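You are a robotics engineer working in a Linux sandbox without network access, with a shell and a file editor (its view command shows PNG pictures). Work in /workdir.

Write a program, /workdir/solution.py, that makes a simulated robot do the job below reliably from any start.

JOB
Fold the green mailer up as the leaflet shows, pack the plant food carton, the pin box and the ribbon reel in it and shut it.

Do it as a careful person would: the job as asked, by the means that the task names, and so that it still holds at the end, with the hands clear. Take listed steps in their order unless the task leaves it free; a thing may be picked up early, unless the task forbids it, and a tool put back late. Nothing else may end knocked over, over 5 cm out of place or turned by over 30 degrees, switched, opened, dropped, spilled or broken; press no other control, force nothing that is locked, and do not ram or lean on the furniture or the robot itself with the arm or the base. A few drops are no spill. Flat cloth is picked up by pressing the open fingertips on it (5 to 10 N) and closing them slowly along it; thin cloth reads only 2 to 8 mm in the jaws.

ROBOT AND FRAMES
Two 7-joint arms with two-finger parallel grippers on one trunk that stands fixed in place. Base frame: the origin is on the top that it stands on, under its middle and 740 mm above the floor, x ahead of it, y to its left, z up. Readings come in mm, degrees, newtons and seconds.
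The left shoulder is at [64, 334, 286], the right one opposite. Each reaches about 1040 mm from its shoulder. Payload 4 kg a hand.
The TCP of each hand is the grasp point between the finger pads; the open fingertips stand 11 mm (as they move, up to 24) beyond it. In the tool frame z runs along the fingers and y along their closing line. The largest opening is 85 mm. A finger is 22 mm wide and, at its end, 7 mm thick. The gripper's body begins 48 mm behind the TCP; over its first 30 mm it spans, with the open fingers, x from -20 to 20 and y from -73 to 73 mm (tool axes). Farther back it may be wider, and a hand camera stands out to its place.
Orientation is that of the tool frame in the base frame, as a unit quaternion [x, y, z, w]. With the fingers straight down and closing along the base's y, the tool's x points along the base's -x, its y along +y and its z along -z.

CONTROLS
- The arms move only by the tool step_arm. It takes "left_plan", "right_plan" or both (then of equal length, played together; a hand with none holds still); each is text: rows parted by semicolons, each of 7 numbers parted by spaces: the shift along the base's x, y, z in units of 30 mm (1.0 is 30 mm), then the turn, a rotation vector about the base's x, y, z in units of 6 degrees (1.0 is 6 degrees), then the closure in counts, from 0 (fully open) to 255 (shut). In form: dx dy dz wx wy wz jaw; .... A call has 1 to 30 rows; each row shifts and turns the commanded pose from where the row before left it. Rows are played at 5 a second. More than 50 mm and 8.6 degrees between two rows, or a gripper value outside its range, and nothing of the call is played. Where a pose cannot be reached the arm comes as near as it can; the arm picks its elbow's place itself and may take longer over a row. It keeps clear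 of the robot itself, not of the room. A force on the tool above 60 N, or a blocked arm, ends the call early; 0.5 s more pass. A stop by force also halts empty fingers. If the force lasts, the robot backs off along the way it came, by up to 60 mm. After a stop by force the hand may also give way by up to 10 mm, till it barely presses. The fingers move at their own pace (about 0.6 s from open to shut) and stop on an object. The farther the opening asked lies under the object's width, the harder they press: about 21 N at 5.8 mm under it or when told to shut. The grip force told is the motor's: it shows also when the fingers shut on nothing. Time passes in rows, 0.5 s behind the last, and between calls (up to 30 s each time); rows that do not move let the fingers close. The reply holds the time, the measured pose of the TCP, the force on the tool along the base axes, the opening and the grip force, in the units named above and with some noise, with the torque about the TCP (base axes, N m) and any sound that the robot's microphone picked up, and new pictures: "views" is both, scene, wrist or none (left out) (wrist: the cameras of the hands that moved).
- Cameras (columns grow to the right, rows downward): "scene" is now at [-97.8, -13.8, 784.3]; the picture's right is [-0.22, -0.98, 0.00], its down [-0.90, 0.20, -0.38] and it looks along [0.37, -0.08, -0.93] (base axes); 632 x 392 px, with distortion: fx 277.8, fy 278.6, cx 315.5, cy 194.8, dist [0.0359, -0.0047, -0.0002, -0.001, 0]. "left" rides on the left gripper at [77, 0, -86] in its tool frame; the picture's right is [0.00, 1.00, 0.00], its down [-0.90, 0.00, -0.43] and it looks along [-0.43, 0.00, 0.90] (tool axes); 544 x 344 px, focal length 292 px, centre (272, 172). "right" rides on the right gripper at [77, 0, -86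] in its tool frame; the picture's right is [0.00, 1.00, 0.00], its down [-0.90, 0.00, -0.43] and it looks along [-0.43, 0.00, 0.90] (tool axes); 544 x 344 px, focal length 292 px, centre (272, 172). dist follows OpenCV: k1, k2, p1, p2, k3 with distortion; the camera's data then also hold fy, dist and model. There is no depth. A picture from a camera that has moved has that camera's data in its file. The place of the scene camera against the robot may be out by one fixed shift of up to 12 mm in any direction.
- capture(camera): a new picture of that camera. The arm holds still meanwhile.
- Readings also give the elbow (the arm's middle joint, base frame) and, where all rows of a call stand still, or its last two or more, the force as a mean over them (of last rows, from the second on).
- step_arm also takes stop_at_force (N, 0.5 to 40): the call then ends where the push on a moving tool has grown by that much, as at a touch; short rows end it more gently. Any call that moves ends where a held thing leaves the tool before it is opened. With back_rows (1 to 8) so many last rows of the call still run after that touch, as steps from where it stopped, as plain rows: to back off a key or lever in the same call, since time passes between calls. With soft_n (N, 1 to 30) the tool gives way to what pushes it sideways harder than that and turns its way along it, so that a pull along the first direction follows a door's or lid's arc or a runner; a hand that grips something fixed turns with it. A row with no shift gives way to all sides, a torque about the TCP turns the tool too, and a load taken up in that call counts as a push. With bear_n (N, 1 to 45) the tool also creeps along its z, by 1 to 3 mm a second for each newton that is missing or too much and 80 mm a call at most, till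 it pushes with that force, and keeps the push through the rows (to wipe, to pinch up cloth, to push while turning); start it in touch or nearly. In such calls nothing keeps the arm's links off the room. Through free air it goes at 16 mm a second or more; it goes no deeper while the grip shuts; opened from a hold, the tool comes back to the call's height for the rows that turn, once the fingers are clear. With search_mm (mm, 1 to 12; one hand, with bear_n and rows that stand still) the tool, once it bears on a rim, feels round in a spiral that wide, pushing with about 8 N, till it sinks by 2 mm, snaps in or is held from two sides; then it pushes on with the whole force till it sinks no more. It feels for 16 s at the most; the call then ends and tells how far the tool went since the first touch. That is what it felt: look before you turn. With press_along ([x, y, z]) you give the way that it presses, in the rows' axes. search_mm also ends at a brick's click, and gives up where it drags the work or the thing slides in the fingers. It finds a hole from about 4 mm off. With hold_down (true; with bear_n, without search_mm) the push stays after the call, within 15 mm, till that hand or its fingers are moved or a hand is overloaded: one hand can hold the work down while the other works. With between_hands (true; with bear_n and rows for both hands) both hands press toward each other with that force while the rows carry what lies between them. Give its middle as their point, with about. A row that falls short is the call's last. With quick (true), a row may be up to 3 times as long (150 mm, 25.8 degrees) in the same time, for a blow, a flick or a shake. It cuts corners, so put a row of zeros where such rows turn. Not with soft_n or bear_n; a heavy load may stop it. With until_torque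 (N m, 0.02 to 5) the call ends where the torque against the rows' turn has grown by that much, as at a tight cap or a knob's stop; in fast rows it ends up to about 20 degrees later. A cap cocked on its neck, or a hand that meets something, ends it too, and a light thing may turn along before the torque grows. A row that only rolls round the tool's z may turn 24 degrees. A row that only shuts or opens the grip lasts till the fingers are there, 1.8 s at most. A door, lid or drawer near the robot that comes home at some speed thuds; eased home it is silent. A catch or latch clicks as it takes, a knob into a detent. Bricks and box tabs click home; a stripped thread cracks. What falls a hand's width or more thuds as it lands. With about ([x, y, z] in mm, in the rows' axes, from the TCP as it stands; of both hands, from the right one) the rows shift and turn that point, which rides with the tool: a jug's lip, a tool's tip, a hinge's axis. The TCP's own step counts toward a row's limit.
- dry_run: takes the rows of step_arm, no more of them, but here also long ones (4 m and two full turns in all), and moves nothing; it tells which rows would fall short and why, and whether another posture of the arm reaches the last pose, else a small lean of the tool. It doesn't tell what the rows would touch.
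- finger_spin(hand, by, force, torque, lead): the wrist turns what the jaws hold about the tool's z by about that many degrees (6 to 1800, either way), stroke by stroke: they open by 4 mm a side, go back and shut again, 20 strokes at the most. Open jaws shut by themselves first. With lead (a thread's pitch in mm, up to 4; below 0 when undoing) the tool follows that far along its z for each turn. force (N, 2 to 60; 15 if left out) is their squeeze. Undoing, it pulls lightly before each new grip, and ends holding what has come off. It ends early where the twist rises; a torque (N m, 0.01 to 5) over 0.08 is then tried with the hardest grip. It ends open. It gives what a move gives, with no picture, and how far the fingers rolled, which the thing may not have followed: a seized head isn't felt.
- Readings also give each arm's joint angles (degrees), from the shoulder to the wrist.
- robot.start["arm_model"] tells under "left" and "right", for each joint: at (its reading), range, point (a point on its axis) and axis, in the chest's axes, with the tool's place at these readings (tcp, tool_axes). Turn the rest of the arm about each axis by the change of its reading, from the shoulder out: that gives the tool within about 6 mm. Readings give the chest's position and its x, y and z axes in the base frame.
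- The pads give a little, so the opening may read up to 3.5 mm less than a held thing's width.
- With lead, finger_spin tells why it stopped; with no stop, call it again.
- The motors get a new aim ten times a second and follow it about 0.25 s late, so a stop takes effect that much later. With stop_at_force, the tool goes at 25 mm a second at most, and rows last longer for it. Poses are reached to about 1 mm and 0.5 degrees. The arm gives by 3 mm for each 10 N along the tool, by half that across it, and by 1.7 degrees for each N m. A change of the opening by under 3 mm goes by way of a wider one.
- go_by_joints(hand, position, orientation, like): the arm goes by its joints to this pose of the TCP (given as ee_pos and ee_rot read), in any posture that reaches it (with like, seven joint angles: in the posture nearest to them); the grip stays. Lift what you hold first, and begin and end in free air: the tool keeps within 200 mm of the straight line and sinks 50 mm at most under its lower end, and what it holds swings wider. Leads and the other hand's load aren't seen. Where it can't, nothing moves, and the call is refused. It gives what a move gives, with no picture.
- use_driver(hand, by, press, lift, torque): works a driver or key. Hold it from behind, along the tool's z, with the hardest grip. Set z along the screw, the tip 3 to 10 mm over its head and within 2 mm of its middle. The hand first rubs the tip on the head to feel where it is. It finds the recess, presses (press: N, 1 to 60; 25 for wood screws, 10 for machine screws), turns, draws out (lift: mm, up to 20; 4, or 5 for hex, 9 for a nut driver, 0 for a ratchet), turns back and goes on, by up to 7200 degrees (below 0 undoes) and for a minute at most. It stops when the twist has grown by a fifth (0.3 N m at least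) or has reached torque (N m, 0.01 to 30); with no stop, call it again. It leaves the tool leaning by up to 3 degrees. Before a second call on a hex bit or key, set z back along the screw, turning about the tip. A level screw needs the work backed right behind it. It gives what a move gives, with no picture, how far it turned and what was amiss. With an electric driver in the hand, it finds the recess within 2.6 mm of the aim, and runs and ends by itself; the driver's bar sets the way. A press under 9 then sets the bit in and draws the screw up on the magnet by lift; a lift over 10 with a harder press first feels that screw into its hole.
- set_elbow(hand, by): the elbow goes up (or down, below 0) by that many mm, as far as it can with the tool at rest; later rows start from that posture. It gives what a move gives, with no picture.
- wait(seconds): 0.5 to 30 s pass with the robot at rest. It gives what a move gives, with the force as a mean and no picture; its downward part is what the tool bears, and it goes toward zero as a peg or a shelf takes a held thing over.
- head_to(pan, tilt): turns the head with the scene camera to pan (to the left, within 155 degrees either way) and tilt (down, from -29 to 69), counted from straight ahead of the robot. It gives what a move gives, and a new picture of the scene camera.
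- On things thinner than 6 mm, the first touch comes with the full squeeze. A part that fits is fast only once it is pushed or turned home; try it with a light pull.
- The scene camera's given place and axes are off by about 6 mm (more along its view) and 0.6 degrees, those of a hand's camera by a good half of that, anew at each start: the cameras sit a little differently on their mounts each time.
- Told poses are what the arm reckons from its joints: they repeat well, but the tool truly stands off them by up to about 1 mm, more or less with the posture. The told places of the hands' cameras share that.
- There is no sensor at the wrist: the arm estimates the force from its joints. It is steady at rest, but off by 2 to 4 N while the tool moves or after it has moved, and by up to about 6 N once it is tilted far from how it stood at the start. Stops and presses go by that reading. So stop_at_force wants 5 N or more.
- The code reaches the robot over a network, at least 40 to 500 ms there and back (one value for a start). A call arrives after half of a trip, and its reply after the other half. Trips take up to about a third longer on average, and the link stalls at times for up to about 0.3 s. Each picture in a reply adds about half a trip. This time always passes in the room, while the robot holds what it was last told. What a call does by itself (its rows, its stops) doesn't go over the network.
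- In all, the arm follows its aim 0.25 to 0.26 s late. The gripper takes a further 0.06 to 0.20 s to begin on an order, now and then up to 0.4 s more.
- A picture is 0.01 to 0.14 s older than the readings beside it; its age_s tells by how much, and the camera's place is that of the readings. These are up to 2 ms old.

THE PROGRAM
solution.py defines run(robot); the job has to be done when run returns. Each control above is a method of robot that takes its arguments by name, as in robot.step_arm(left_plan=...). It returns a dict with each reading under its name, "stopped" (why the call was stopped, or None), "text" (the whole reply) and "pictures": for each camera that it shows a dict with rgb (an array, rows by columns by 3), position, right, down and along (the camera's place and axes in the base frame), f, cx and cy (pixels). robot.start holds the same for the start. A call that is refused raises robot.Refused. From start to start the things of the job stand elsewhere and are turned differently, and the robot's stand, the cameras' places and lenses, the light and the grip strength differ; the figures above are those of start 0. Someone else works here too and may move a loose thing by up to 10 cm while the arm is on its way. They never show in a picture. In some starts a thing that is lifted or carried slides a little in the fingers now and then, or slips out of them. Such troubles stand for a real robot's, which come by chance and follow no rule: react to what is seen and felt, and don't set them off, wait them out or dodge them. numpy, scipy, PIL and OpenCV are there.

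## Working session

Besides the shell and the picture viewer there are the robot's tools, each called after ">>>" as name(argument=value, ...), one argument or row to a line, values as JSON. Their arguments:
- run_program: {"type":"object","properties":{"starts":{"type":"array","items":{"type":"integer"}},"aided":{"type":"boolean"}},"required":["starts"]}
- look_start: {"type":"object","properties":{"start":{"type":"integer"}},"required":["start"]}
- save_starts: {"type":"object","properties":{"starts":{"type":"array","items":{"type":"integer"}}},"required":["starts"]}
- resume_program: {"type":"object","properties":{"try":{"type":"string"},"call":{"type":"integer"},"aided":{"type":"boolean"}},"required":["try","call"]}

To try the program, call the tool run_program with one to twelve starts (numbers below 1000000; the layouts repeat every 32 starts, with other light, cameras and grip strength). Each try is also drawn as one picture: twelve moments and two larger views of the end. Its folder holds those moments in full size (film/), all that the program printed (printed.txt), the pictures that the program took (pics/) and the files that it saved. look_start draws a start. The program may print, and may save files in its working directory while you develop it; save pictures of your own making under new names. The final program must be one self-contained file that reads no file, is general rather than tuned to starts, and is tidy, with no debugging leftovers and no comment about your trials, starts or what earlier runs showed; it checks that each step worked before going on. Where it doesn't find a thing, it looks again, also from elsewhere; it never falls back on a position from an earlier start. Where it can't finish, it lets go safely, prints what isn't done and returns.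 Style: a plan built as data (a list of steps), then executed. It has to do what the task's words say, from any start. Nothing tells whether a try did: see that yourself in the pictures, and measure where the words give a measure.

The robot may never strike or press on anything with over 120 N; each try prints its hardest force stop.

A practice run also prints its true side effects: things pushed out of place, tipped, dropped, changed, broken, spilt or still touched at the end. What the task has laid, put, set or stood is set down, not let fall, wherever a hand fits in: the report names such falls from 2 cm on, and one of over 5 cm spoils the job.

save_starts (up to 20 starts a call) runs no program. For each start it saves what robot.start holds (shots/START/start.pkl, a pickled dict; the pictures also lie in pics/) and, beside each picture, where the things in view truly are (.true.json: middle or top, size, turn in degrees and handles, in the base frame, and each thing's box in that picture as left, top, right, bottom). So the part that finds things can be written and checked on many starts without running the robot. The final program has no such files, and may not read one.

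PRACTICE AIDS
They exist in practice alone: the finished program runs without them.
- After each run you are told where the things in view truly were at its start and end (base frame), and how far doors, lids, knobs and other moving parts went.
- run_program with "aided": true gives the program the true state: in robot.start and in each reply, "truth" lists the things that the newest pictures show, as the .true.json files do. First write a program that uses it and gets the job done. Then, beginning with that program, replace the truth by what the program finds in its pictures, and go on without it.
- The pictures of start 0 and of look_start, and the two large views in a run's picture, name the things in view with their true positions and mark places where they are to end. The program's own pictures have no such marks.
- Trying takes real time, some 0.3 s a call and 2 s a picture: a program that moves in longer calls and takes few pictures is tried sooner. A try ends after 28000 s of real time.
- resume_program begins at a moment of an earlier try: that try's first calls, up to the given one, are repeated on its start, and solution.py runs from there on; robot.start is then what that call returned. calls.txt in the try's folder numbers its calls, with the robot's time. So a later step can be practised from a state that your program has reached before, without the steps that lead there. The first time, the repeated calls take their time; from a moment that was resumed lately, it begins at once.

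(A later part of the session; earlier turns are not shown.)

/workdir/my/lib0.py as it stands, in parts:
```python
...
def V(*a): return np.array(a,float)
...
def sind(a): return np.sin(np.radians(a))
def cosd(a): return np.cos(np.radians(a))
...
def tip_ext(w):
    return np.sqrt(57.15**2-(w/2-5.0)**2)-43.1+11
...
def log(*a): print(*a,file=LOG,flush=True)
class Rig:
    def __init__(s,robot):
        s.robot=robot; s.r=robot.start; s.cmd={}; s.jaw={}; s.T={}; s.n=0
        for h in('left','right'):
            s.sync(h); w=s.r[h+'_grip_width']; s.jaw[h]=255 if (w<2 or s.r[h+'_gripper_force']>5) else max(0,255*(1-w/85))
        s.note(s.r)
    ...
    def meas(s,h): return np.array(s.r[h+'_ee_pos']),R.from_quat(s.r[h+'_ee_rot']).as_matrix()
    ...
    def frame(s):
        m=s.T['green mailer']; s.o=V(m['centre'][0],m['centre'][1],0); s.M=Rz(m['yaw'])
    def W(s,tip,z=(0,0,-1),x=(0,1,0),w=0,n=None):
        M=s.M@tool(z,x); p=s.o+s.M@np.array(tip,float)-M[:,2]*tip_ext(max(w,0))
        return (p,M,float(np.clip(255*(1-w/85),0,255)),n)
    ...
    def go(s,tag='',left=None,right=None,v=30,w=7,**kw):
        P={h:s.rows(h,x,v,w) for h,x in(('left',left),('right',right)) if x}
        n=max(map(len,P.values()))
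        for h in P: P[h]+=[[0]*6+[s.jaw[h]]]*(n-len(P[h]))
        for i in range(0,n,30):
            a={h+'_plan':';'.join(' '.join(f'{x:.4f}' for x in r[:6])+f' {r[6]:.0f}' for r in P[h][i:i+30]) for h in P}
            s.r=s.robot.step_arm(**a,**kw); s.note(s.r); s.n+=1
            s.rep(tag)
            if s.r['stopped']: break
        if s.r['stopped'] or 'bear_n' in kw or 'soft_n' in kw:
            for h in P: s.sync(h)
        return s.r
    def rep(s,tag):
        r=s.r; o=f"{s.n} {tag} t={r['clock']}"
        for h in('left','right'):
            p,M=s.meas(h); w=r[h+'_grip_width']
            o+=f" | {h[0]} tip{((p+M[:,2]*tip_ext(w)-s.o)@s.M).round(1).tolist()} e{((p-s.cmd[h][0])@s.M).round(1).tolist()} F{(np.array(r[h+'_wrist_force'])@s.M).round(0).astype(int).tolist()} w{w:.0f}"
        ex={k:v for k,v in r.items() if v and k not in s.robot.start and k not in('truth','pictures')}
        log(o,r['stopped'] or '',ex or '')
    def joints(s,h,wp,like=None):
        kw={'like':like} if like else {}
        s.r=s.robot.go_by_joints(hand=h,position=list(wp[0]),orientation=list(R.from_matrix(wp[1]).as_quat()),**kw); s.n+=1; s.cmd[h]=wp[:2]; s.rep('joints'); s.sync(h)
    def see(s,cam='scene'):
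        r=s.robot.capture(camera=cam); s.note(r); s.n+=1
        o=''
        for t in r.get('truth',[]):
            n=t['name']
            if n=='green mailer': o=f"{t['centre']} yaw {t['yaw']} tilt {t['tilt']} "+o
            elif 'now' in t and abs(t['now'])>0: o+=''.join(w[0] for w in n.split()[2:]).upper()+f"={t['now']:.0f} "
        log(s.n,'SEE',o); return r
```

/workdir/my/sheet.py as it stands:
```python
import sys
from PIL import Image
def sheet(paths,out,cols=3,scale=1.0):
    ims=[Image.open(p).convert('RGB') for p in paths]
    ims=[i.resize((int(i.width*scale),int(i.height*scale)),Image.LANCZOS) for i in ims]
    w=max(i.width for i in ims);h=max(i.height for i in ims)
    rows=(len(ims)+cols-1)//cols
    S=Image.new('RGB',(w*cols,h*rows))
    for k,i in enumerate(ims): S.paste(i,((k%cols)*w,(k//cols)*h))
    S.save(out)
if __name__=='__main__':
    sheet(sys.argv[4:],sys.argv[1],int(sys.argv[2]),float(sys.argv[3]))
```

>>> run_program(
  starts=[4],
  aided=true,
)

```text
start 4: the program ran to its end; ended at 24 s after 18 calls; force stops 0; side effects: sample box lid is still touched; picture: runs/004_start4/film.png
truly, at the start (base frame, mm): green mailer middle [77.0, 152.0, 2.0], turned -86.0 degrees; plant food carton middle [274.0, 437.0, 8.0], turned 3.0 degrees; green mailer inside top [81.0, 153.0, 3.0], turned -86.0 degrees; pin box middle [16.0, -197.0, 8.0], turned -39.0 degrees; ribbon reel middle [221.0, -61.0, 8.0], turned -45.0 degrees; envelope box middle [570.0, 650.0, 40.0], turned -96.0 degrees; green mailer right lid wing middle [263.0, 56.0, 2.0], turned to 0.0 degrees (shut 90.0, open 0.0); green mailer tuck flap middle [343.0, 169.0, 2.0], turned to -0.0 degrees (shut 90.0, open 0.0); green mailer lid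 middle [257.0, 164.0, 2.0], turned to -0.0 degrees (shut 90.0, open 0.0); green mailer right back ear middle [173.0, 43.0, 2.0], turned to 0.0 degrees (shut 90.0, open 0.0); leaflet middle [522.0, 275.0, 133.0], turned -83.0 degrees; green mailer back wall middle [168.0, 158.0, 2.0], turned to -0.0 degrees (shut 90.0, open 0.0); green mailer right wall top middle [87.0, -13.0, 2.0], turned to 0.0 degrees (shut 90.0, open 0.0); green mailer right outer wall middle [85.0, 25.0, 2.0], turned to -0.0 degrees (shut 90.0, open 0.0); green mailer right inner wall middle [89.0, -50.0, 2.0], turned to 0.0 degrees (shut 90.0, open 0.0); green mailer left lid wing middle [250.0, 271.0, 2.0], turned to 0.0 degrees (shut 90.0, open 0.0)
truly, at the end (base frame, mm): green mailer middle [119.0, 124.0, 2.0], turned -92.0 degrees; plant food carton middle [274.0, 437.0, 8.0], turned 3.0 degrees; green mailer inside top [123.0, 124.0, 3.0], turned -92.0 degrees; pin box middle [16.0, -197.0, 8.0], turned -39.0 degrees; ribbon reel middle [221.0, -61.0, 8.0], turned -45.0 degrees; green mailer lid middle [299.0, 117.0, 2.0], turned to 0.0 degrees (shut 90.0, open 0.0); green mailer back wall middle [210.0, 121.0, 2.0], turned to -0.0 degrees (shut 90.0, open 0.0); green mailer right lid wing middle [295.0, 10.0, 2.0], turned to 0.2 degrees (shut 90.0, open 0.0); green mailer right back ear middle [204.0, 6.0, 2.0], turned to 0.1 degrees (shut 90.0, open 0.0); green mailer tuck flap middle [385.0, 114.0, 2.0], turned to 0.0 degrees (shut 90.0, open 0.0); green mailer left lid wing middle [303.0, 225.0, 2.0], turned to 0.1 degrees (shut 90.0, open 0.0); green mailer left back ear middle [213.0, 236.0, 2.0], turned to 0.1 degrees (shut 90.0, open 0.0); green mailer right outer wall middle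 [114.0, -3.0, 2.0], turned to 0.0 degrees (shut 90.0, open 0.0); green mailer right wall top middle [112.0, -41.0, 2.0], turned to 0.0 degrees (shut 90.0, open 0.0); green mailer left outer wall middle [124.0, 252.0, 2.0], turned to 0.0 degrees (shut 90.0, open 0.0); green mailer right inner wall middle [111.0, -78.0, 2.0], turned to -0.0 degrees (shut 90.0, open 0.0)
truly, parts that move: green mailer right lid wing turns from 90 (shut) to 0 (open) degrees: 0 at the start, 0 to 0.2 on the way, 0.2 at the end; green mailer tuck flap turns from 90 (shut) to 0 (open) degrees: -0 at the start, -0 to -0 on the way, 0 at the end; green mailer lid turns from 90 (shut) to 0 (open) degrees: -0 at the start, -0 to -0 on the way, 0 at the end; green mailer right back ear turns from 90 (shut) to 0 (open) degrees: 0 at the start, 0 to 0.1 on the way, 0.1 at the end; green mailer back wall turns from 90 (shut) to 0 (open) degrees: -0 at the start, -0 to -0 on the way, -0 at the end; green mailer right wall top turns from 90 (shut) to 0 (open) degrees: 0 at the start, 0 to 0 on the way, 0 at the end; green mailer right outer wall turns from 90 (shut) to 0 (open) degrees: -0 at the start, -0 to -0 on the way, 0 at the end; green mailer right inner wall turns from 90 (shut) to 0 (open) degrees: 0 at the start, 0 to 0 on the way, -0 at the end
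```

```bash
cd /workdir; d=$(ls -d runs/*/ | tail -1); ls $d; grep -v -E '^(left|right|chest|head|clock)' $d/log.txt
```

```text
calls.txt
film
film.png
log.txt
pics
printed.txt
solution.py
1 above t=3.3 | l tip[-442.3, 381.4, 262.8] e[0.0, 0.0, 0.0] F[1, 0, 1] w85 | r tip[20.4, 150.1, 14.4] e[0.4, 0.1, -0.7] F[1, -1, 1] w85  {"right joints allow a turn about the tool's z of": [250.0, -110.0]}
2 touch t=6.0 | l tip[-442.4, 381.4, 262.8] e[-0.1, 0.0, 0.0] F[1, 0, 1] w85 | r tip[20.3, 150.1, 2.8] e[0.3, 0.1, 7.7] F[-3, 0, 3] w85 stopped in row 10 (right hand): the force on the tool changed by as much as was asked; the commanded pose now lies on the row's line, as far along as the tool got {"right joints allow a turn about the tool's z of": [250.0, -110.0], 'stopped in row 10 (right hand)': "the force on the tool changed by as much as was asked; the commanded pose now lies on the row's line, as far along as the tool got"}
stopped in row 10 (right hand): the force on the tool changed by as much as was asked; the commanded pose now lies on the row's line, as far along as the tool got
3 still t=7.4 | l tip[-442.3, 381.4, 262.8] e[0.0, 0.0, 0.0] F[1, 0, 1] w85 | r tip[20.3, 150.1, 2.8] e[0.0, 0.0, 0.0] F[-3, 1, 2] w85  {'left_mean force': [0.0, -0.62, 1.06], 'right_mean force': [0.48, 2.92, 2.47], "right joints allow a turn about the tool's z of": [250.0, -110.0]}
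4 press t=8.8 | l tip[-442.3, 381.4, 262.8] e[0.0, 0.0, 0.0] F[1, 0, 1] w85 | r tip[20.3, 150.1, 2.6] e[0.0, 0.0, 1.8] F[-1, 1, 5] w85  {"right joints allow a turn about the tool's z of": [250.0, -110.0]}
5 still t=10.2 | l tip[-442.4, 381.4, 262.8] e[-0.1, 0.0, 0.0] F[0, 0, 1] w85 | r tip[20.2, 150.1, 2.6] e[-0.1, 0.0, 1.8] F[-2, 1, 5] w85  {'left_mean force': [-0.2, -0.58, 1.04], 'right_mean force': [0.93, 1.6, 5.49], "right joints allow a turn about the tool's z of": [250.0, -110.0]}
6 still t=11.5 | l tip[-442.3, 381.4, 262.8] e[0.0, 0.0, 0.0] F[0, 0, 1] w85 | r tip[20.2, 150.1, 2.6] e[-0.1, 0.0, 1.8] F[-1, 1, 6] w85  {'left_mean force': [0.04, -0.24, 0.73], 'right_mean force': [0.99, 1.54, 5.62], "right joints allow a turn about the tool's z of": [250.0, -110.0]}
7 drag t=12.9 | l tip[-442.3, 381.5, 262.8] e[0.0, 0.1, 0.0] F[0, 0, 0] w85 | r tip[20.8, 159.2, 2.6] e[-0.3, -0.9, 1.8] F[-2, -3, 4] w85  {"right joints allow a turn about the tool's z of": [270.0, -110.0]}
8 SEE [84.0, 152.0, 2.0] yaw -86.0 tilt 0 RLW=0 RBE=0 
9 drag t=14.7 | l tip[-442.3, 381.4, 262.8] e[0.0, 0.0, 0.0] F[0, 0, 1] w85 | r tip[21.5, 168.4, 2.6] e[-0.2, -1.7, 1.7] F[-2, -4, 5] w86  {"right joints allow a turn about the tool's z of": [320.0, -110.0]}
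10 SEE [91.0, 152.0, 2.0] yaw -86.0 tilt 0 RLW=0 RBE=0 
11 drag t=16.5 | l tip[-442.3, 381.4, 262.8] e[0.0, 0.0, 0.0] F[0, 1, 1] w85 | r tip[22.1, 178.4, 2.7] e[-0.3, -1.7, 1.8] F[-3, -4, 5] w86  {"right joints allow a turn about the tool's z of": [340.0, -110.0]}
12 SEE [100.0, 151.0, 2.0] yaw -86.0 tilt 0 RLW=0 RBE=0 
13 drag t=18.7 | l tip[-442.3, 381.4, 262.8] e[0.0, 0.0, 0.0] F[1, 0, 1] w85 | r tip[37.9, 183.7, 1.9] e[-4.6, 0.0, 0.6] F[-5, -2, 11] w86  {"right joints allow a turn about the tool's z of": [340.0, -110.0]}
14 SEE [106.0, 146.0, 2.0] yaw -88.0 tilt 0 RLW=0 RBE=0 LLW=0 LBE=0 
15 drag t=20.9 | l tip[-442.3, 381.4, 262.8] e[0.0, 0.0, 0.0] F[0, 1, 1] w85 | r tip[58.4, 188.1, 2.2] e[0.2, 0.8, 0.3] F[-6, -3, 13] w86  {"right joints allow a turn about the tool's z of": [340.0, -110.0]}
16 SEE [113.0, 136.0, 2.0] yaw -90.0 tilt 0 RLW=0 RBE=0 LLW=0 LBE=0 
17 drag t=23.1 | l tip[-442.3, 381.4, 262.8] e[0.0, 0.0, 0.0] F[-1, -1, 1] w85 | r tip[78.8, 191.3, 2.2] e[0.1, -0.5, 0.0] F[-7, -2, 9] w86  {"right joints allow a turn about the tool's z of": [340.0, -120.0]}
18 SEE [119.0, 125.0, 2.0] yaw -92.0 tilt 0 RLW=0 RBE=0 LLW=0 LBE=0 
```

```bash
cd /workdir; python3 - <<'E'
s=open('my/lib0.py').read()
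s=s.replace("""and k not in('truth','pictures')}""","""and k not in('truth','pictures') and 'allow a turn' not in k and 'mean force' not in k and not k.startswith('stopped')}""")
s=s.replace("abs(t['now'])>0:","abs(t['now'])>0.6:").replace("log(o,r['stopped'] or '',ex or '')","log(o,(r['stopped'] or '')[:90],ex or '')")
s=s.replace("""        for h in('left','right'):
            p,M=s.meas(h); w=r""","""        for h in hands:
            p,M=s.meas(h); w=r""").replace("def rep(s,tag):","def rep(s,tag,hands=('left','right')):").replace("s.rep(tag)","s.rep(tag,P)").replace("s.rep('joints')","s.rep('joints',[h])")
open('my/lib0.py','w').write(s)
E
cat > my/e2.py <<'E'
def run(robot):
    g=Rig(robot); g.frame(); W=g.W
    zh=(sind(35),0,-cosd(35)); xh=(-1,0,0)
    g.go('above',left=[W((60,-170,200),x=(1,0,0))],right=[W((-60,5,150),zh,xh,w=60)])
    g.go('down',left=[W((30,-140,20),x=(1,0,0))],right=[W((-40,5,15),zh,xh,w=60)])
    g.go('touch',right=[W((-40,5,0),zh,xh,w=60,n=12)],stop_at_force=8)
    p,M=g.cmd['right']
    g.go('press',right=[(p-V(0,0,4),M,g.jaw['right'],3)])
    g.go('touch',left=[W((30,-140,-5),x=(1,0,0),n=12)],stop_at_force=6)
    p,M=g.cmd['left']; z0=p[2]-tip_ext(0)
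    def L(y,z,n=None): return W((30,y-7,z+z0),x=(1,0,0),n=n)
    g.go('in',left=[L(-130,0.7,2)])
    for y in(-127,-125,-123,-121):
        g.go('in',left=[L(y,0.7,2)])
    g.see()
    def arc(a,r): return L(-56.5-r*cosd(a),0.7+r*sind(a))
    g.go('up',left=[arc(a,64.5) for a in range(2,11,2)]); g.see(); g.see('left')
    g.go('up',left=[arc(a,64) for a in range(12,25,3)]); g.see()
    g.go('under',left=[L(-56.5-40,20,4)]); g.see()
    g.go('back',left=[L(-140,20,4)]); g.see()
    g.see('left')
E
cat my/lib0.py my/e2.py > solution.py
```

```text
(no output)
```

>>> run_program(
  starts=[25],
  aided=true,
)

```text
start 25: the program ran to its end; ended at 28 s after 21 calls; force stops 0; side effects: none; picture: runs/005_start25/film.png
truly, at the start (base frame, mm): green mailer middle [291.0, 86.0, 2.0], turned 111.0 degrees; plant food carton middle [134.0, -206.0, 8.0], turned 102.0 degrees; green mailer inside top [287.0, 85.0, 3.0], turned 111.0 degrees; pin box middle [342.0, 364.0, 8.0], turned 156.0 degrees; ribbon reel middle [75.0, 231.0, 8.0], turned 146.0 degrees; green mailer left front ear middle [416.0, 11.0, 2.0], turned to -0.0 degrees (shut 90.0, open 0.0); green mailer left outer wall middle [337.0, -33.0, 2.0], turned to -0.0 degrees (shut 90.0, open 0.0); green mailer front wall middle [376.0, 119.0, 2.0], turned to 0.0 degrees (shut 90.0, open 0.0); green mailer left wall top middle [350.0, -69.0, 2.0], turned to 0.0 degrees (shut 90.0, open 0.0); green mailer left inner wall middle [364.0, -103.0, 2.0], turned to 0.0 degrees (shut 90.0, open 0.0); green mailer left back ear middle [249.0, -53.0, 2.0], turned to 0.0 degrees (shut 90.0, open 0.0); green mailer back wall middle [206.0, 54.0, 2.0], turned to -0.0 degrees (shut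 90.0, open 0.0); green mailer right front ear middle [334.0, 226.0, 2.0], turned to -0.0 degrees (shut 90.0, open 0.0); green mailer right outer wall middle [245.0, 206.0, 2.0], turned to -0.0 degrees (shut 90.0, open 0.0); green mailer left lid wing middle [161.0, -78.0, 2.0], turned to 0.0 degrees (shut 90.0, open 0.0); green mailer right back ear middle [166.0, 162.0, 2.0], turned to 0.0 degrees (shut 90.0, open 0.0)
truly, at the end (base frame, mm): green mailer middle [291.0, 86.0, 2.0], turned 111.0 degrees; plant food carton middle [134.0, -206.0, 8.0], turned 102.0 degrees; green mailer inside top [287.0, 85.0, 3.0], turned 111.0 degrees; pin box middle [342.0, 364.0, 8.0], turned 156.0 degrees; ribbon reel middle [75.0, 231.0, 8.0], turned 146.0 degrees; green mailer left outer wall middle [337.0, -33.0, 2.0], turned to -0.0 degrees (shut 90.0, open 0.0); green mailer left wall top middle [350.0, -69.0, 2.0], turned to 0.0 degrees (shut 90.0, open 0.0); green mailer left back ear middle [249.0, -53.0, 2.0], turned to 0.0 degrees (shut 90.0, open 0.0); green mailer left front ear middle [416.0, 11.0, 2.0], turned to -0.0 degrees (shut 90.0, open 0.0); green mailer back wall middle [206.0, 54.0, 2.0], turned to -0.0 degrees (shut 90.0, open 0.0); green mailer front wall middle [376.0, 119.0, 2.0], turned to 0.0 degrees (shut 90.0, open 0.0); green mailer left inner wall middle [364.0, -103.0, 2.0], turned to 0.0 degrees (shut 90.0, open 0.0); green mailer right front ear middle [334.0, 226.0, 2.0], turned to -0.0 degrees (shut 90.0, open 0.0); green mailer left lid wing middle [161.0, -78.0, 2.0], turned to 0.0 degrees (shut 90.0, open 0.0); green mailer lid middle [123.0, 22.0, 2.0], turned to -0.0 degrees (shut 90.0, open 0.0); green mailer right outer wall middle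 [245.0, 206.0, 2.0], turned to -0.0 degrees (shut 90.0, open 0.0)
truly, parts that move: green mailer left front ear turns from 90 (shut) to 0 (open) degrees: -0 at the start, -0 to -0 on the way, -0 at the end; green mailer left outer wall turns from 90 (shut) to 0 (open) degrees: -0 at the start, -0 to -0 on the way, -0 at the end; green mailer front wall turns from 90 (shut) to 0 (open) degrees: 0 at the start, 0 to 0 on the way, 0 at the end; green mailer left wall top turns from 90 (shut) to 0 (open) degrees: 0 at the start, 0 to 0 on the way, 0 at the end; green mailer left inner wall turns from 90 (shut) to 0 (open) degrees: 0 at the start, 0 to 0 on the way, 0 at the end; green mailer left back ear turns from 90 (shut) to 0 (open) degrees: 0 at the start, 0 to 0 on the way, 0 at the end; green mailer back wall turns from 90 (shut) to 0 (open) degrees: -0 at the start, -0 to -0 on the way, -0 at the end; green mailer right front ear turns from 90 (shut) to 0 (open) degrees: -0 at the start, -0 to -0 on the way, -0 at the end
```

```bash
cd /workdir; d=$(ls -d runs/*/ | tail -1); cat $d/log.txt; python3 my/sheet.py my/a.png 2 1.2 $(ls $d/pics/*.png | tail -6)
```

```text
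1 above t=5.2 | l tip[60.0, -169.7, 199.9] e[-0.1, 0.2, -0.1] F[0, 0, 1] w0 | r tip[-59.2, 4.5, 150.6] e[0.8, -0.5, 0.5] F[-1, 1, 1] w60  
2 down t=6.4 | l tip[55.2, -164.9, 174.5] e[25.2, -24.9, 154.5] F[0, -1, 0] w0 | r tip[-58.8, 5.3, 138.2] e[-18.7, 0.2, 123.2] F[1, 2, 1] w60  {'right hand out of reach, approached as far as the arm can': 'row 1 (row 1: joint 6, 7 at its end (1 is at the shoulder); short by 15.0 mm and 0.0 degrees)'}
3 touch t=10.2 | r tip[-63.2, 7.2, 123.9] e[-23.0, 2.0, 123.9] F[0, 1, 1] w60  
4 press t=11.5 | r tip[-64.1, 7.5, 121.3] e[-23.9, 2.3, 125.4] F[1, 1, 1] w60  
5 touch t=14.5 | l tip[55.6, -164.9, 148.5] e[25.6, -25.0, 153.5] F[-1, 0, 0] w0  
6 in t=15.6 | l tip[55.5, -162.8, 149.9] e[25.4, -25.8, 154.2] F[-1, -1, 0] w0  
7 in t=16.7 | l tip[55.6, -159.6, 149.8] e[25.6, -25.6, 154.1] F[-1, 0, 0] w0  
8 in t=17.8 | l tip[55.7, -157.7, 149.6] e[25.7, -25.7, 153.9] F[0, 0, 0] w0  
9 in t=18.9 | l tip[55.7, -155.5, 149.7] e[25.7, -25.5, 154.0] F[0, 0, 1] w0  
10 in t=20.0 | l tip[55.1, -154.0, 149.6] e[25.0, -26.1, 153.9] F[0, -1, 0] w0  
11 SEE [291.0, 86.0, 2.0] yaw 111.0 tilt 0 
12 up t=21.9 | l tip[55.7, -152.4, 161.3] e[25.7, -25.5, 154.4] F[-1, 0, 0] w0  
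13 SEE [291.0, 86.0, 2.0] yaw 111.0 tilt 0 
14 SEE [291.0, 86.0, 2.0] yaw 111.0 tilt 0 
15 up t=24.1 | l tip[55.7, -147.9, 175.6] e[25.7, -25.9, 153.8] F[0, 1, -1] w0  
16 SEE [291.0, 86.0, 2.0] yaw 111.0 tilt 0 
17 under t=25.9 | l tip[55.1, -129.2, 169.3] e[25.1, -25.7, 154.3] F[0, 1, 0] w0  
18 SEE [291.0, 86.0, 2.0] yaw 111.0 tilt 0 
19 back t=27.7 | l tip[55.2, -173.3, 169.0] e[25.2, -26.3, 154.0] F[1, 1, -1] w0  
20 SEE [291.0, 86.0, 2.0] yaw 111.0 tilt 0 
21 SEE [291.0, 86.0, 2.0] yaw 111.0 tilt 0 
```

View /workdir/my/a.png

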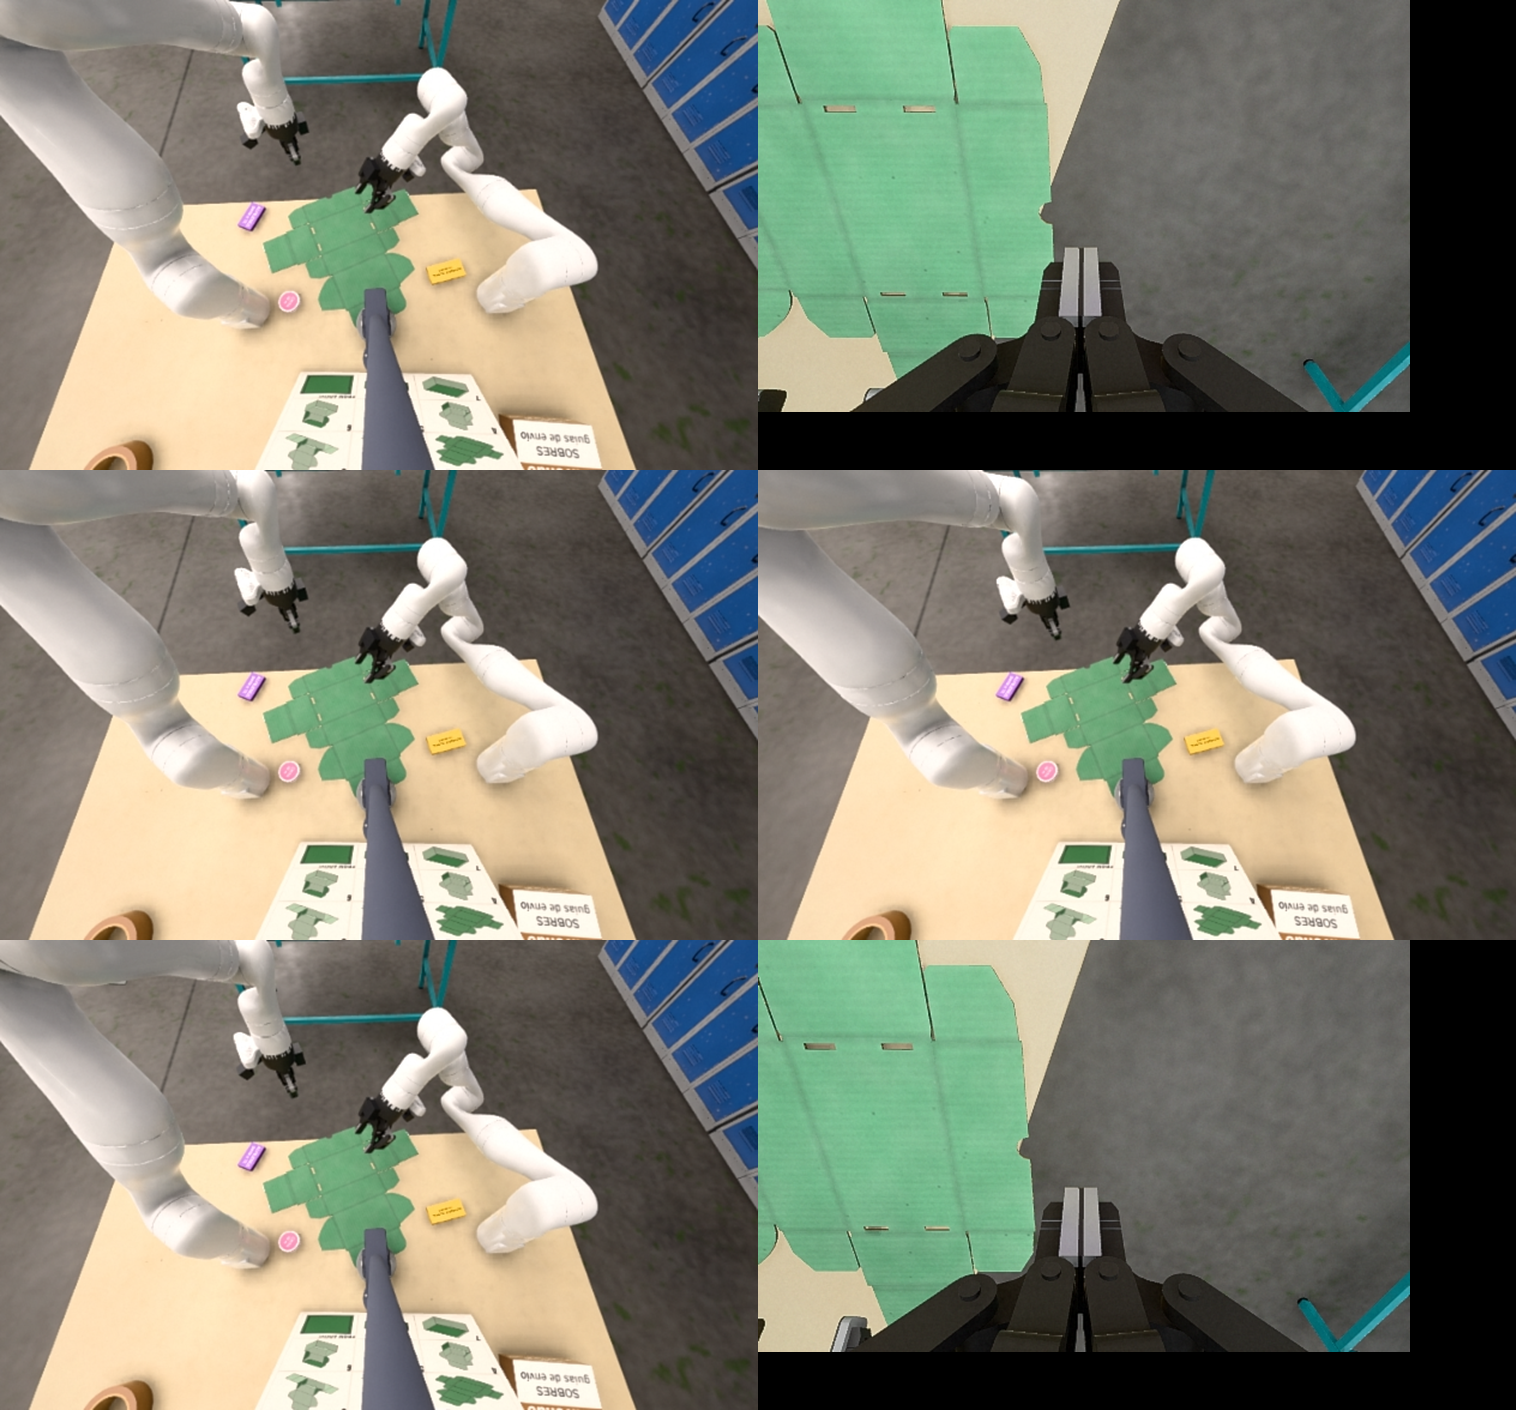

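```bash
cd /workdir; python3 - <<'E'
s=open('my/lib0.py').read()
s=s.replace("""            if s.r['stopped']: break
""","""            if any('out of reach' in k for k in s.r): raise SystemExit
            if s.r['stopped']: break
""")
open('my/lib0.py','w').write(s)
E
cat > my/e2.py <<'E'
def run(robot):
    g=Rig(robot); g.frame(); W=g.W
    zh=(sind(10),0,-cosd(10)); xh=(0,-1,0)
    g.go('above',left=[W((60,-170,200),x=(1,0,0))],right=[W((-65,25,150),zh,xh,w=30)])
    g.go('down',left=[W((65,-140,20),x=(1,0,0))],right=[W((-65,25,15),zh,xh,w=30)])
    g.go('touch',right=[W((-65,25,0),zh,xh,w=30,n=12)],stop_at_force=8)
    p,M=g.cmd['right']
    g.go('press',right=[(p-V(0,0,5),M,g.jaw['right'],3)])
    g.go('touch',left=[W((65,-140,-5),x=(1,0,0),n=12)],stop_at_force=6)
    p,M=g.cmd['left']; z0=p[2]-tip_ext(0)
    def L(y,z,n=None): return W((65,y-7,z+z0),x=(1,0,0),n=n)
    g.go('in',left=[L(-130,0.7,2)])
    for y in(-127,-125,-123,-121):
        g.go('in',left=[L(y,0.7,2)])
    g.see()
    def arc(a,r): return L(-56.5-r*cosd(a),0.7+r*sind(a))
    g.go('up',left=[arc(a,64.5) for a in range(2,11,2)]); g.see(); g.see('left')
    g.go('up',left=[arc(a,64) for a in range(12,25,3)]); g.see()
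    g.go('under',left=[L(-56.5-40,25,4)]); g.see()
    g.go('back',left=[L(-140,20,4)]); g.see()
    g.see('left')
E
cat my/lib0.py my/e2.py > solution.py
```

```text
(no output)
```

>>> run_program(
  starts=[25],
  aided=true,
)

```text
start 25: the program ran to its end; ended at 29 s after 21 calls; force stops 0; side effects: sample box is still touched; picture: runs/006_start25/film.png
truly, at the start (base frame, mm): green mailer middle [291.0, 86.0, 2.0], turned 111.0 degrees; plant food carton middle [134.0, -206.0, 8.0], turned 102.0 degrees; green mailer inside top [287.0, 85.0, 3.0], turned 111.0 degrees; pin box middle [342.0, 364.0, 8.0], turned 156.0 degrees; ribbon reel middle [75.0, 231.0, 8.0], turned 146.0 degrees; green mailer left front ear middle [416.0, 11.0, 2.0], turned to -0.0 degrees (shut 90.0, open 0.0); green mailer left outer wall middle [337.0, -33.0, 2.0], turned to -0.0 degrees (shut 90.0, open 0.0); green mailer front wall middle [376.0, 119.0, 2.0], turned to 0.0 degrees (shut 90.0, open 0.0); green mailer left wall top middle [350.0, -69.0, 2.0], turned to 0.0 degrees (shut 90.0, open 0.0); green mailer left inner wall middle [364.0, -103.0, 2.0], turned to 0.0 degrees (shut 90.0, open 0.0); green mailer left back ear middle [249.0, -53.0, 2.0], turned to 0.0 degrees (shut 90.0, open 0.0); green mailer back wall middle [206.0, 54.0, 2.0], turned to -0.0 degrees (shut 90.0, open 0.0); green mailer right front ear middle [334.0, 226.0, 2.0], turned to -0.0 degrees (shut 90.0, open 0.0); green mailer right outer wall middle [245.0, 206.0, 2.0], turned to -0.0 degrees (shut 90.0, open 0.0); green mailer left lid wing middle [161.0, -78.0, 2.0], turned to 0.0 degrees (shut 90.0, open 0.0); green mailer right back ear middle [166.0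, 162.0, 2.0], turned to 0.0 degrees (shut 90.0, open 0.0)
truly, at the end (base frame, mm): green mailer middle [291.0, 86.0, 2.0], turned 111.0 degrees; plant food carton middle [134.0, -206.0, 8.0], turned 102.0 degrees; green mailer inside top [287.0, 85.0, 3.0], turned 111.0 degrees; pin box middle [342.0, 364.0, 8.0], turned 156.0 degrees; ribbon reel middle [75.0, 231.0, 8.0], turned 146.0 degrees; green mailer left outer wall middle [337.0, -33.0, 2.0], turned to 0.0 degrees (shut 90.0, open 0.0); green mailer left back ear middle [249.0, -53.0, 2.0], turned to 0.0 degrees (shut 90.0, open 0.0); green mailer right front ear middle [334.0, 226.0, 2.0], turned to 0.0 degrees (shut 90.0, open 0.0); green mailer front wall middle [376.0, 119.0, 2.0], turned to -0.0 degrees (shut 90.0, open 0.0); green mailer back wall middle [206.0, 54.0, 2.0], turned to 0.0 degrees (shut 90.0, open 0.0); green mailer left wall top middle [351.0, -69.0, 2.0], turned to -0.0 degrees (shut 90.0, open 0.0); green mailer left front ear middle [416.0, 11.0, 2.0], turned to 0.0 degrees (shut 90.0, open 0.0); green mailer left inner wall middle [364.0, -103.0, 2.0], turned to -0.0 degrees (shut 90.0, open 0.0); green mailer left lid wing middle [161.0, -79.0, 2.0], turned to 0.0 degrees (shut 90.0, open 0.0); green mailer right outer wall middle [245.0, 206.0, 2.0], turned to 0.0 degrees (shut 90.0, open 0.0); green mailer lid middle [123.0, 22.0, 2.0], turned to -0.0 degrees (shut 90.0, open 0.0)
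truly, parts that move: green mailer left front ear turns from 90 (shut) to 0 (open) degrees: -0 at the start, -0 to -0 on the way, 0 at the end; green mailer left outer wall turns from 90 (shut) to 0 (open) degrees: -0 at the start, -0 to -0 on the way, 0 at the end; green mailer front wall turns from 90 (shut) to 0 (open) degrees: 0 at the start, 0 to 0 on the way, -0 at the end; green mailer left wall top turns from 90 (shut) to 0 (open) degrees: 0 at the start, 0 to 0 on the way, -0 at the end; green mailer left inner wall turns from 90 (shut) to 0 (open) degrees: 0 at the start, 0 to 0 on the way, -0 at the end; green mailer left back ear turns from 90 (shut) to 0 (open) degrees: 0 at the start, 0 to 0 on the way, 0 at the end; green mailer back wall turns from 90 (shut) to 0 (open) degrees: -0 at the start, -0 to -0 on the way, 0 at the end; green mailer right front ear turns from 90 (shut) to 0 (open) degrees: -0 at the start, -0 to -0 on the way, 0 at the end
```

```bash
cd /workdir; d=$(ls -d runs/*/ | tail -1); cat $d/log.txt; python3 my/sheet.py my/a.png 2 1.2 $(ls $d/pics/*.png | tail -6)
```

```text
1 above t=5.8 | l tip[59.6, -169.2, 200.6] e[-0.4, 0.8, 0.6] F[0, 0, 1] w0 | r tip[-66.0, 26.1, 151.5] e[-1.0, 1.2, 1.5] F[0, 2, 1] w30  
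2 down t=7.9 | l tip[65.1, -139.3, 19.9] e[0.1, 0.6, -0.1] F[-1, 1, -1] w0 | r tip[-65.6, 25.7, 15.9] e[-0.6, 0.7, 0.9] F[1, 3, 0] w30  
3 touch t=10.9 | r tip[-65.2, 25.9, 5.8] e[-0.1, 1.0, 5.8] F[0, 2, 2] w30 stopped in row 11 (right hand): the force on the tool changed by as much as was asked; the 
4 press t=12.2 | r tip[-65.9, 25.7, 4.8] e[-0.7, -0.2, 4.0] F[-2, 6, 11] w31  
5 touch t=15.4 | l tip[65.3, -139.6, -1.0] e[0.3, 0.4, 4.0] F[0, -1, 1] w0 stopped in row 12 (left hand): the force on the tool changed by as much as was asked; the  
6 in t=16.6 | l tip[64.4, -136.2, 0.1] e[-0.6, 0.8, 0.4] F[-1, 0, 0] w0  
7 in t=17.6 | l tip[64.9, -133.7, 0.1] e[-0.1, 0.3, 0.4] F[0, 0, 0] w0  
8 in t=18.7 | l tip[64.6, -132.2, -0.1] e[-0.4, -0.2, 0.2] F[0, 0, 0] w0  
9 in t=19.8 | l tip[64.1, -130.7, 1.0] e[-0.9, -0.7, 1.3] F[1, -2, 3] w0  
10 in t=20.9 | l tip[64.0, -130.0, 1.5] e[-1.0, -1.9, 1.8] F[0, -2, 3] w0  
11 SEE [291.0, 86.0, 2.0] yaw 111.0 tilt 0 
12 up t=22.9 | l tip[64.0, -127.0, 10.3] e[-1.0, 0.0, -0.6] F[0, 0, -1] w0  
13 SEE [291.0, 86.0, 2.0] yaw 111.0 tilt 0 
14 SEE [291.0, 86.0, 2.0] yaw 111.0 tilt 0 
15 up t=25.2 | l tip[64.4, -122.0, 25.5] e[-0.6, -0.0, -0.2] F[1, 1, -1] w0  
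16 SEE [291.0, 86.0, 2.0] yaw 111.0 tilt 0 
17 under t=26.9 | l tip[64.4, -103.0, 24.2] e[-0.6, 0.5, 0.2] F[-1, -1, 0] w0  
18 SEE [291.0, 86.0, 2.0] yaw 111.0 tilt 0 
19 back t=28.8 | l tip[64.5, -147.2, 19.2] e[-0.5, -0.2, 0.2] F[-1, 2, -1] w0  
20 SEE [291.0, 86.0, 2.0] yaw 111.0 tilt 0 
21 SEE [291.0, 86.0, 2.0] yaw 111.0 tilt 0 
```

```bash
cd /workdir; cat > my/e2.py <<'E'
def run(robot):
    g=Rig(robot); g.frame(); W=g.W
    zh=(sind(10),0,-cosd(10)); xh=(0,-1,0)
    g.go('above',left=[W((60,-170,200),x=(1,0,0))],right=[W((-65,25,150),zh,xh,w=30)])
    g.go('down',left=[W((65,-140,20),x=(1,0,0))],right=[W((-65,25,15),zh,xh,w=30)])
    g.go('touch',right=[W((-65,25,-3),zh,xh,w=30,n=8)])
    def trial(name,L,z0,over):
        log('---',name)
        g.go('pre',left=[L(-140,20),L(-134,z0,5)])
        g.go('in',left=[L(-125.5+over/2,z0,4)])
        g.go('in',left=[L(-125.5+over,z0,2)])
        r=69-over
        g.go('up',left=[L(-56.5-r*cosd(a),z0+r*sind(a)) for a in range(2,13,2)]); g.see()
        g.go('back',left=[L(-140,15,4)])
    trial('yface',lambda y,z,n=None: W((65,y-7,z),x=(1,0,0),n=n),-2.5,7)
    trial('xface',lambda y,z,n=None: W((65,y-11,z),x=(0,-1,0),n=n),-2.5,7)
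    for t in(5,15,30):
        trial('pad%d'%t,lambda y,z,n=None: W((65,y+30*cosd(t),z+(30+7)*sind(t)),z=(0,sind(t),-cosd(t)),x=(1,0,0),w=60,n=n),-2.5,7)
E
cat my/lib0.py my/e2.py > solution.py
```

```text
(no output)
```

>>> run_program(
  starts=[25],
  aided=true,
)

```text
start 25: the program ran to its end; ended at 57 s after 33 calls; force stops 0; side effects: sample box is still touched; picture: runs/007_start25/film.png
truly, at the start (base frame, mm): green mailer middle [291.0, 86.0, 2.0], turned 111.0 degrees; plant food carton middle [134.0, -206.0, 8.0], turned 102.0 degrees; green mailer inside top [287.0, 85.0, 3.0], turned 111.0 degrees; pin box middle [342.0, 364.0, 8.0], turned 156.0 degrees; ribbon reel middle [75.0, 231.0, 8.0], turned 146.0 degrees; green mailer left front ear middle [416.0, 11.0, 2.0], turned to -0.0 degrees (shut 90.0, open 0.0); green mailer left outer wall middle [337.0, -33.0, 2.0], turned to -0.0 degrees (shut 90.0, open 0.0); green mailer front wall middle [376.0, 119.0, 2.0], turned to 0.0 degrees (shut 90.0, open 0.0); green mailer left wall top middle [350.0, -69.0, 2.0], turned to 0.0 degrees (shut 90.0, open 0.0); green mailer left inner wall middle [364.0, -103.0, 2.0], turned to 0.0 degrees (shut 90.0, open 0.0); green mailer left back ear middle [249.0, -53.0, 2.0], turned to 0.0 degrees (shut 90.0, open 0.0); green mailer back wall middle [206.0, 54.0, 2.0], turned to -0.0 degrees (shut 90.0, open 0.0); green mailer right front ear middle [334.0, 226.0, 2.0], turned to -0.0 degrees (shut 90.0, open 0.0); green mailer right outer wall middle [245.0, 206.0, 2.0], turned to -0.0 degrees (shut 90.0, open 0.0); green mailer left lid wing middle [161.0, -78.0, 2.0], turned to 0.0 degrees (shut 90.0, open 0.0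); green mailer right back ear middle [166.0, 162.0, 2.0], turned to 0.0 degrees (shut 90.0, open 0.0)
truly, at the end (base frame, mm): green mailer middle [283.0, 94.0, 2.0], turned 115.0 degrees; plant food carton middle [134.0, -206.0, 8.0], turned 102.0 degrees; green mailer inside top [280.0, 92.0, 3.0], turned 115.0 degrees; pin box middle [342.0, 364.0, 8.0], turned 156.0 degrees; ribbon reel middle [75.0, 231.0, 8.0], turned 146.0 degrees; green mailer left outer wall middle [336.0, -23.0, 2.0], turned to 0.0 degrees (shut 90.0, open 0.0); green mailer left back ear middle [249.0, -48.0, 2.0], turned to 0.0 degrees (shut 90.0, open 0.0); green mailer front wall middle [366.0, 131.0, 2.0], turned to 1.3 degrees (shut 90.0, open 0.0); green mailer left wall top middle [352.0, -57.0, 2.0], turned to -0.0 degrees (shut 90.0, open 0.0); green mailer right front ear middle [317.0, 236.0, 2.0], turned to 0.0 degrees (shut 90.0, open 0.0); green mailer back wall middle [200.0, 56.0, 2.0], turned to 0.0 degrees (shut 90.0, open 0.0); green mailer left front ear middle [412.0, 26.0, 2.0], turned to 0.0 degrees (shut 90.0, open 0.0); green mailer left inner wall middle [367.0, -91.0, 2.0], turned to -0.0 degrees (shut 90.0, open 0.0); green mailer left lid wing middle [164.0, -79.0, 2.0], turned to 0.0 degrees (shut 90.0, open 0.0); green mailer right outer wall middle [230.0, 210.0, 2.0], turned to -0.0 degrees (shut 90.0, open 0.0); green mailer lid middle [119.0, 19.0, 2.0], turned to -0.0 degrees (shut 90.0, open 0.0)
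truly, parts that move: green mailer left front ear turns from 90 (shut) to 0 (open) degrees: -0 at the start, -0 to -0 on the way, 0 at the end; green mailer left outer wall turns from 90 (shut) to 0 (open) degrees: -0 at the start, -0 to -0 on the way, 0 at the end; green mailer front wall turns from 90 (shut) to 0 (open) degrees: 0 at the start, 0 to 1.3 on the way, 1.3 at the end; green mailer left wall top turns from 90 (shut) to 0 (open) degrees: 0 at the start, 0 to 0 on the way, -0 at the end; green mailer left inner wall turns from 90 (shut) to 0 (open) degrees: 0 at the start, 0 to 0 on the way, -0 at the end; green mailer left back ear turns from 90 (shut) to 0 (open) degrees: 0 at the start, 0 to 0 on the way, 0 at the end; green mailer back wall turns from 90 (shut) to 0 (open) degrees: -0 at the start, -0 to -0 on the way, 0 at the end; green mailer right front ear turns from 90 (shut) to 0 (open) degrees: -0 at the start, -0 to -0 on the way, 0 at the end
```

```bash
cd /workdir; d=$(ls -d runs/*/ | tail -1); cat $d/log.txt
```

```text
1 above t=5.8 | l tip[59.6, -169.2, 200.6] e[-0.4, 0.8, 0.6] F[0, 0, 1] w0 | r tip[-66.0, 26.1, 151.5] e[-1.0, 1.2, 1.5] F[0, 2, 1] w30  
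2 down t=7.8 | l tip[65.0, -139.1, 20.4] e[-0.0, 0.9, 0.4] F[-1, 1, 0] w0 | r tip[-65.6, 25.9, 15.6] e[-0.6, 1.0, 0.6] F[1, 3, -1] w30  
3 touch t=10.2 | r tip[-67.6, 25.7, 4.0] e[-2.4, 0.8, 6.9] F[-5, 5, 16] w32  
--- yface
4 pre t=12.0 | l tip[65.0, -141.3, -0.9] e[-0.0, -0.3, 1.6] F[0, 0, 3] w0  
5 in t=13.7 | l tip[64.6, -131.1, -0.8] e[-0.3, -2.0, 1.7] F[2, -4, 2] w0  
6 in t=14.9 | l tip[65.4, -127.8, -0.9] e[0.4, -2.1, 1.6] F[3, -6, 2] w0  
7 up t=16.8 | l tip[64.4, -123.8, 10.7] e[-0.6, 0.4, 0.3] F[-1, 0, 0] w0  
8 SEE [285.0, 93.0, 2.0] yaw 113.0 tilt 0 FW=1 
9 back t=18.5 | l tip[64.7, -146.8, 15.3] e[-0.3, 0.2, 0.3] F[-1, 1, -1] w0  
--- xface
10 pre t=22.8 | l tip[64.0, -144.8, -0.9] e[-0.9, 0.2, 1.6] F[0, 0, 3] w0  
11 in t=24.3 | l tip[64.2, -134.2, -1.0] e[-0.7, -1.2, 1.5] F[0, -2, 2] w0  
12 in t=25.5 | l tip[64.5, -130.6, -1.0] e[-0.4, -1.0, 1.5] F[1, -4, 3] w0  
13 up t=27.4 | l tip[64.6, -128.2, 11.0] e[-0.3, -0.0, 0.6] F[0, 1, -1] w0  
14 SEE [283.0, 93.0, 2.0] yaw 115.0 tilt 0 FW=1 
15 back t=29.1 | l tip[65.0, -150.2, 16.1] e[0.0, 0.8, 1.1] F[-1, 3, -1] w0  
--- pad5
16 pre t=33.4 | l tip[63.9, -104.5, 2.3] e[-1.0, -0.3, 1.6] F[0, -1, 3] w60  
17 in t=35.0 | l tip[63.9, -93.2, 2.2] e[-1.1, -1.0, 1.5] F[0, -3, 3] w60  
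18 in t=36.1 | l tip[64.2, -88.9, 2.3] e[-0.8, -0.2, 1.6] F[-1, -2, 3] w60  
19 up t=38.0 | l tip[64.7, -87.3, 13.9] e[-0.3, -0.1, 0.3] F[0, 1, -1] w60  
20 SEE [283.0, 93.0, 2.0] yaw 115.0 tilt 0 FW=1 
21 back t=39.7 | l tip[64.6, -110.2, 19.3] e[-0.4, -0.1, 1.1] F[0, 1, 0] w60  
--- pad15
22 pre t=41.8 | l tip[64.6, -105.1, 8.7] e[-0.4, -0.1, 1.6] F[0, -1, 2] w60  
23 in t=43.3 | l tip[64.5, -92.9, 8.7] e[-0.5, 0.1, 1.6] F[0, 0, 0] w60  
24 in t=44.4 | l tip[64.3, -89.4, 8.8] e[-0.7, 0.1, 1.7] F[1, -1, 0] w60  
25 up t=46.2 | l tip[64.2, -88.4, 21.7] e[-0.8, -0.2, 1.7] F[0, 0, -1] w60  
26 SEE [283.0, 93.0, 2.0] yaw 115.0 tilt 0 FW=1 
27 back t=48.0 | l tip[64.2, -111.0, 25.5] e[-0.8, 0.0, 0.9] F[0, 2, 0] w60  
--- pad30
28 pre t=50.3 | l tip[64.6, -108.2, 17.4] e[-0.5, -0.2, 1.4] F[0, 0, -1] w60  
29 in t=51.9 | l tip[64.4, -96.0, 17.4] e[-0.7, 0.0, 1.4] F[-1, -1, 0] w60  
30 in t=52.9 | l tip[63.9, -92.4, 17.3] e[-1.1, 0.1, 1.3] F[-1, -1, 0] w60  
31 up t=54.8 | l tip[63.8, -92.0, 30.1] e[-1.3, -0.9, 1.2] F[-1, 0, -2] w60  
32 SEE [283.0, 94.0, 2.0] yaw 115.0 tilt 0 FW=1 
33 back t=56.6 | l tip[64.5, -114.2, 35.0] e[-0.6, -0.1, 1.5] F[0, 1, -2] w60  
```

```bash
cd /workdir; cat > my/e2.py <<'E'
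def run(robot):
    g=Rig(robot); g.frame(); W=g.W
    zh=(0,0,-1); xh=(0,-1,0)
    g.go('above',left=[W((60,-190,200),x=(1,0,0))],right=[W((30,90,150),zh,xh,w=80)])
    g.go('down',left=[W((30,-140,20),x=(1,0,0))],right=[W((30,90,15),zh,xh,w=80)])
    g.go('touch',right=[W((30,90,-7),zh,xh,w=80,n=8)])
    def trial(name,L,z0,over):
        log('---',name); g.frame()
        g.go('pre',left=[L(-140,20),L(-134,z0,5)])
        g.go('in',left=[L(-125.5+over/2,z0,4)])
        g.go('in',left=[L(-125.5+over,z0,2)])
        r=69-over
        g.go('up',left=[L(-56.5-r*cosd(a),z0+r*sind(a)) for a in range(2,13,2)]); g.see()
        g.go('back',left=[L(-140,15,4)]); g.see()
        if g.T['front wall']['now']>1:
            g.go('flat',left=[L(-140,35),W((30,-115,35),x=(1,0,0)),W((30,-115,0),x=(1,0,0),n=5),W((30,-115,35),x=(1,0,0))]); g.see()
    trial('yface',lambda y,z,n=None: W((30,y-7,z),x=(1,0,0),n=n),-2.5,7)
    trial('xface',lambda y,z,n=None: W((30,y-11,z),x=(0,-1,0),n=n),-2.5,7)
    for t in(5,15,30):
        trial('pad%d'%t,lambda y,z,n=None: W((30,y+30*cosd(t),z+(30+7)*sind(t)),z=(0,sind(t),-cosd(t)),x=(1,0,0),w=60,n=n),-3,7)
E
cat my/lib0.py my/e2.py > solution.py
```

```text
(no output)
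```

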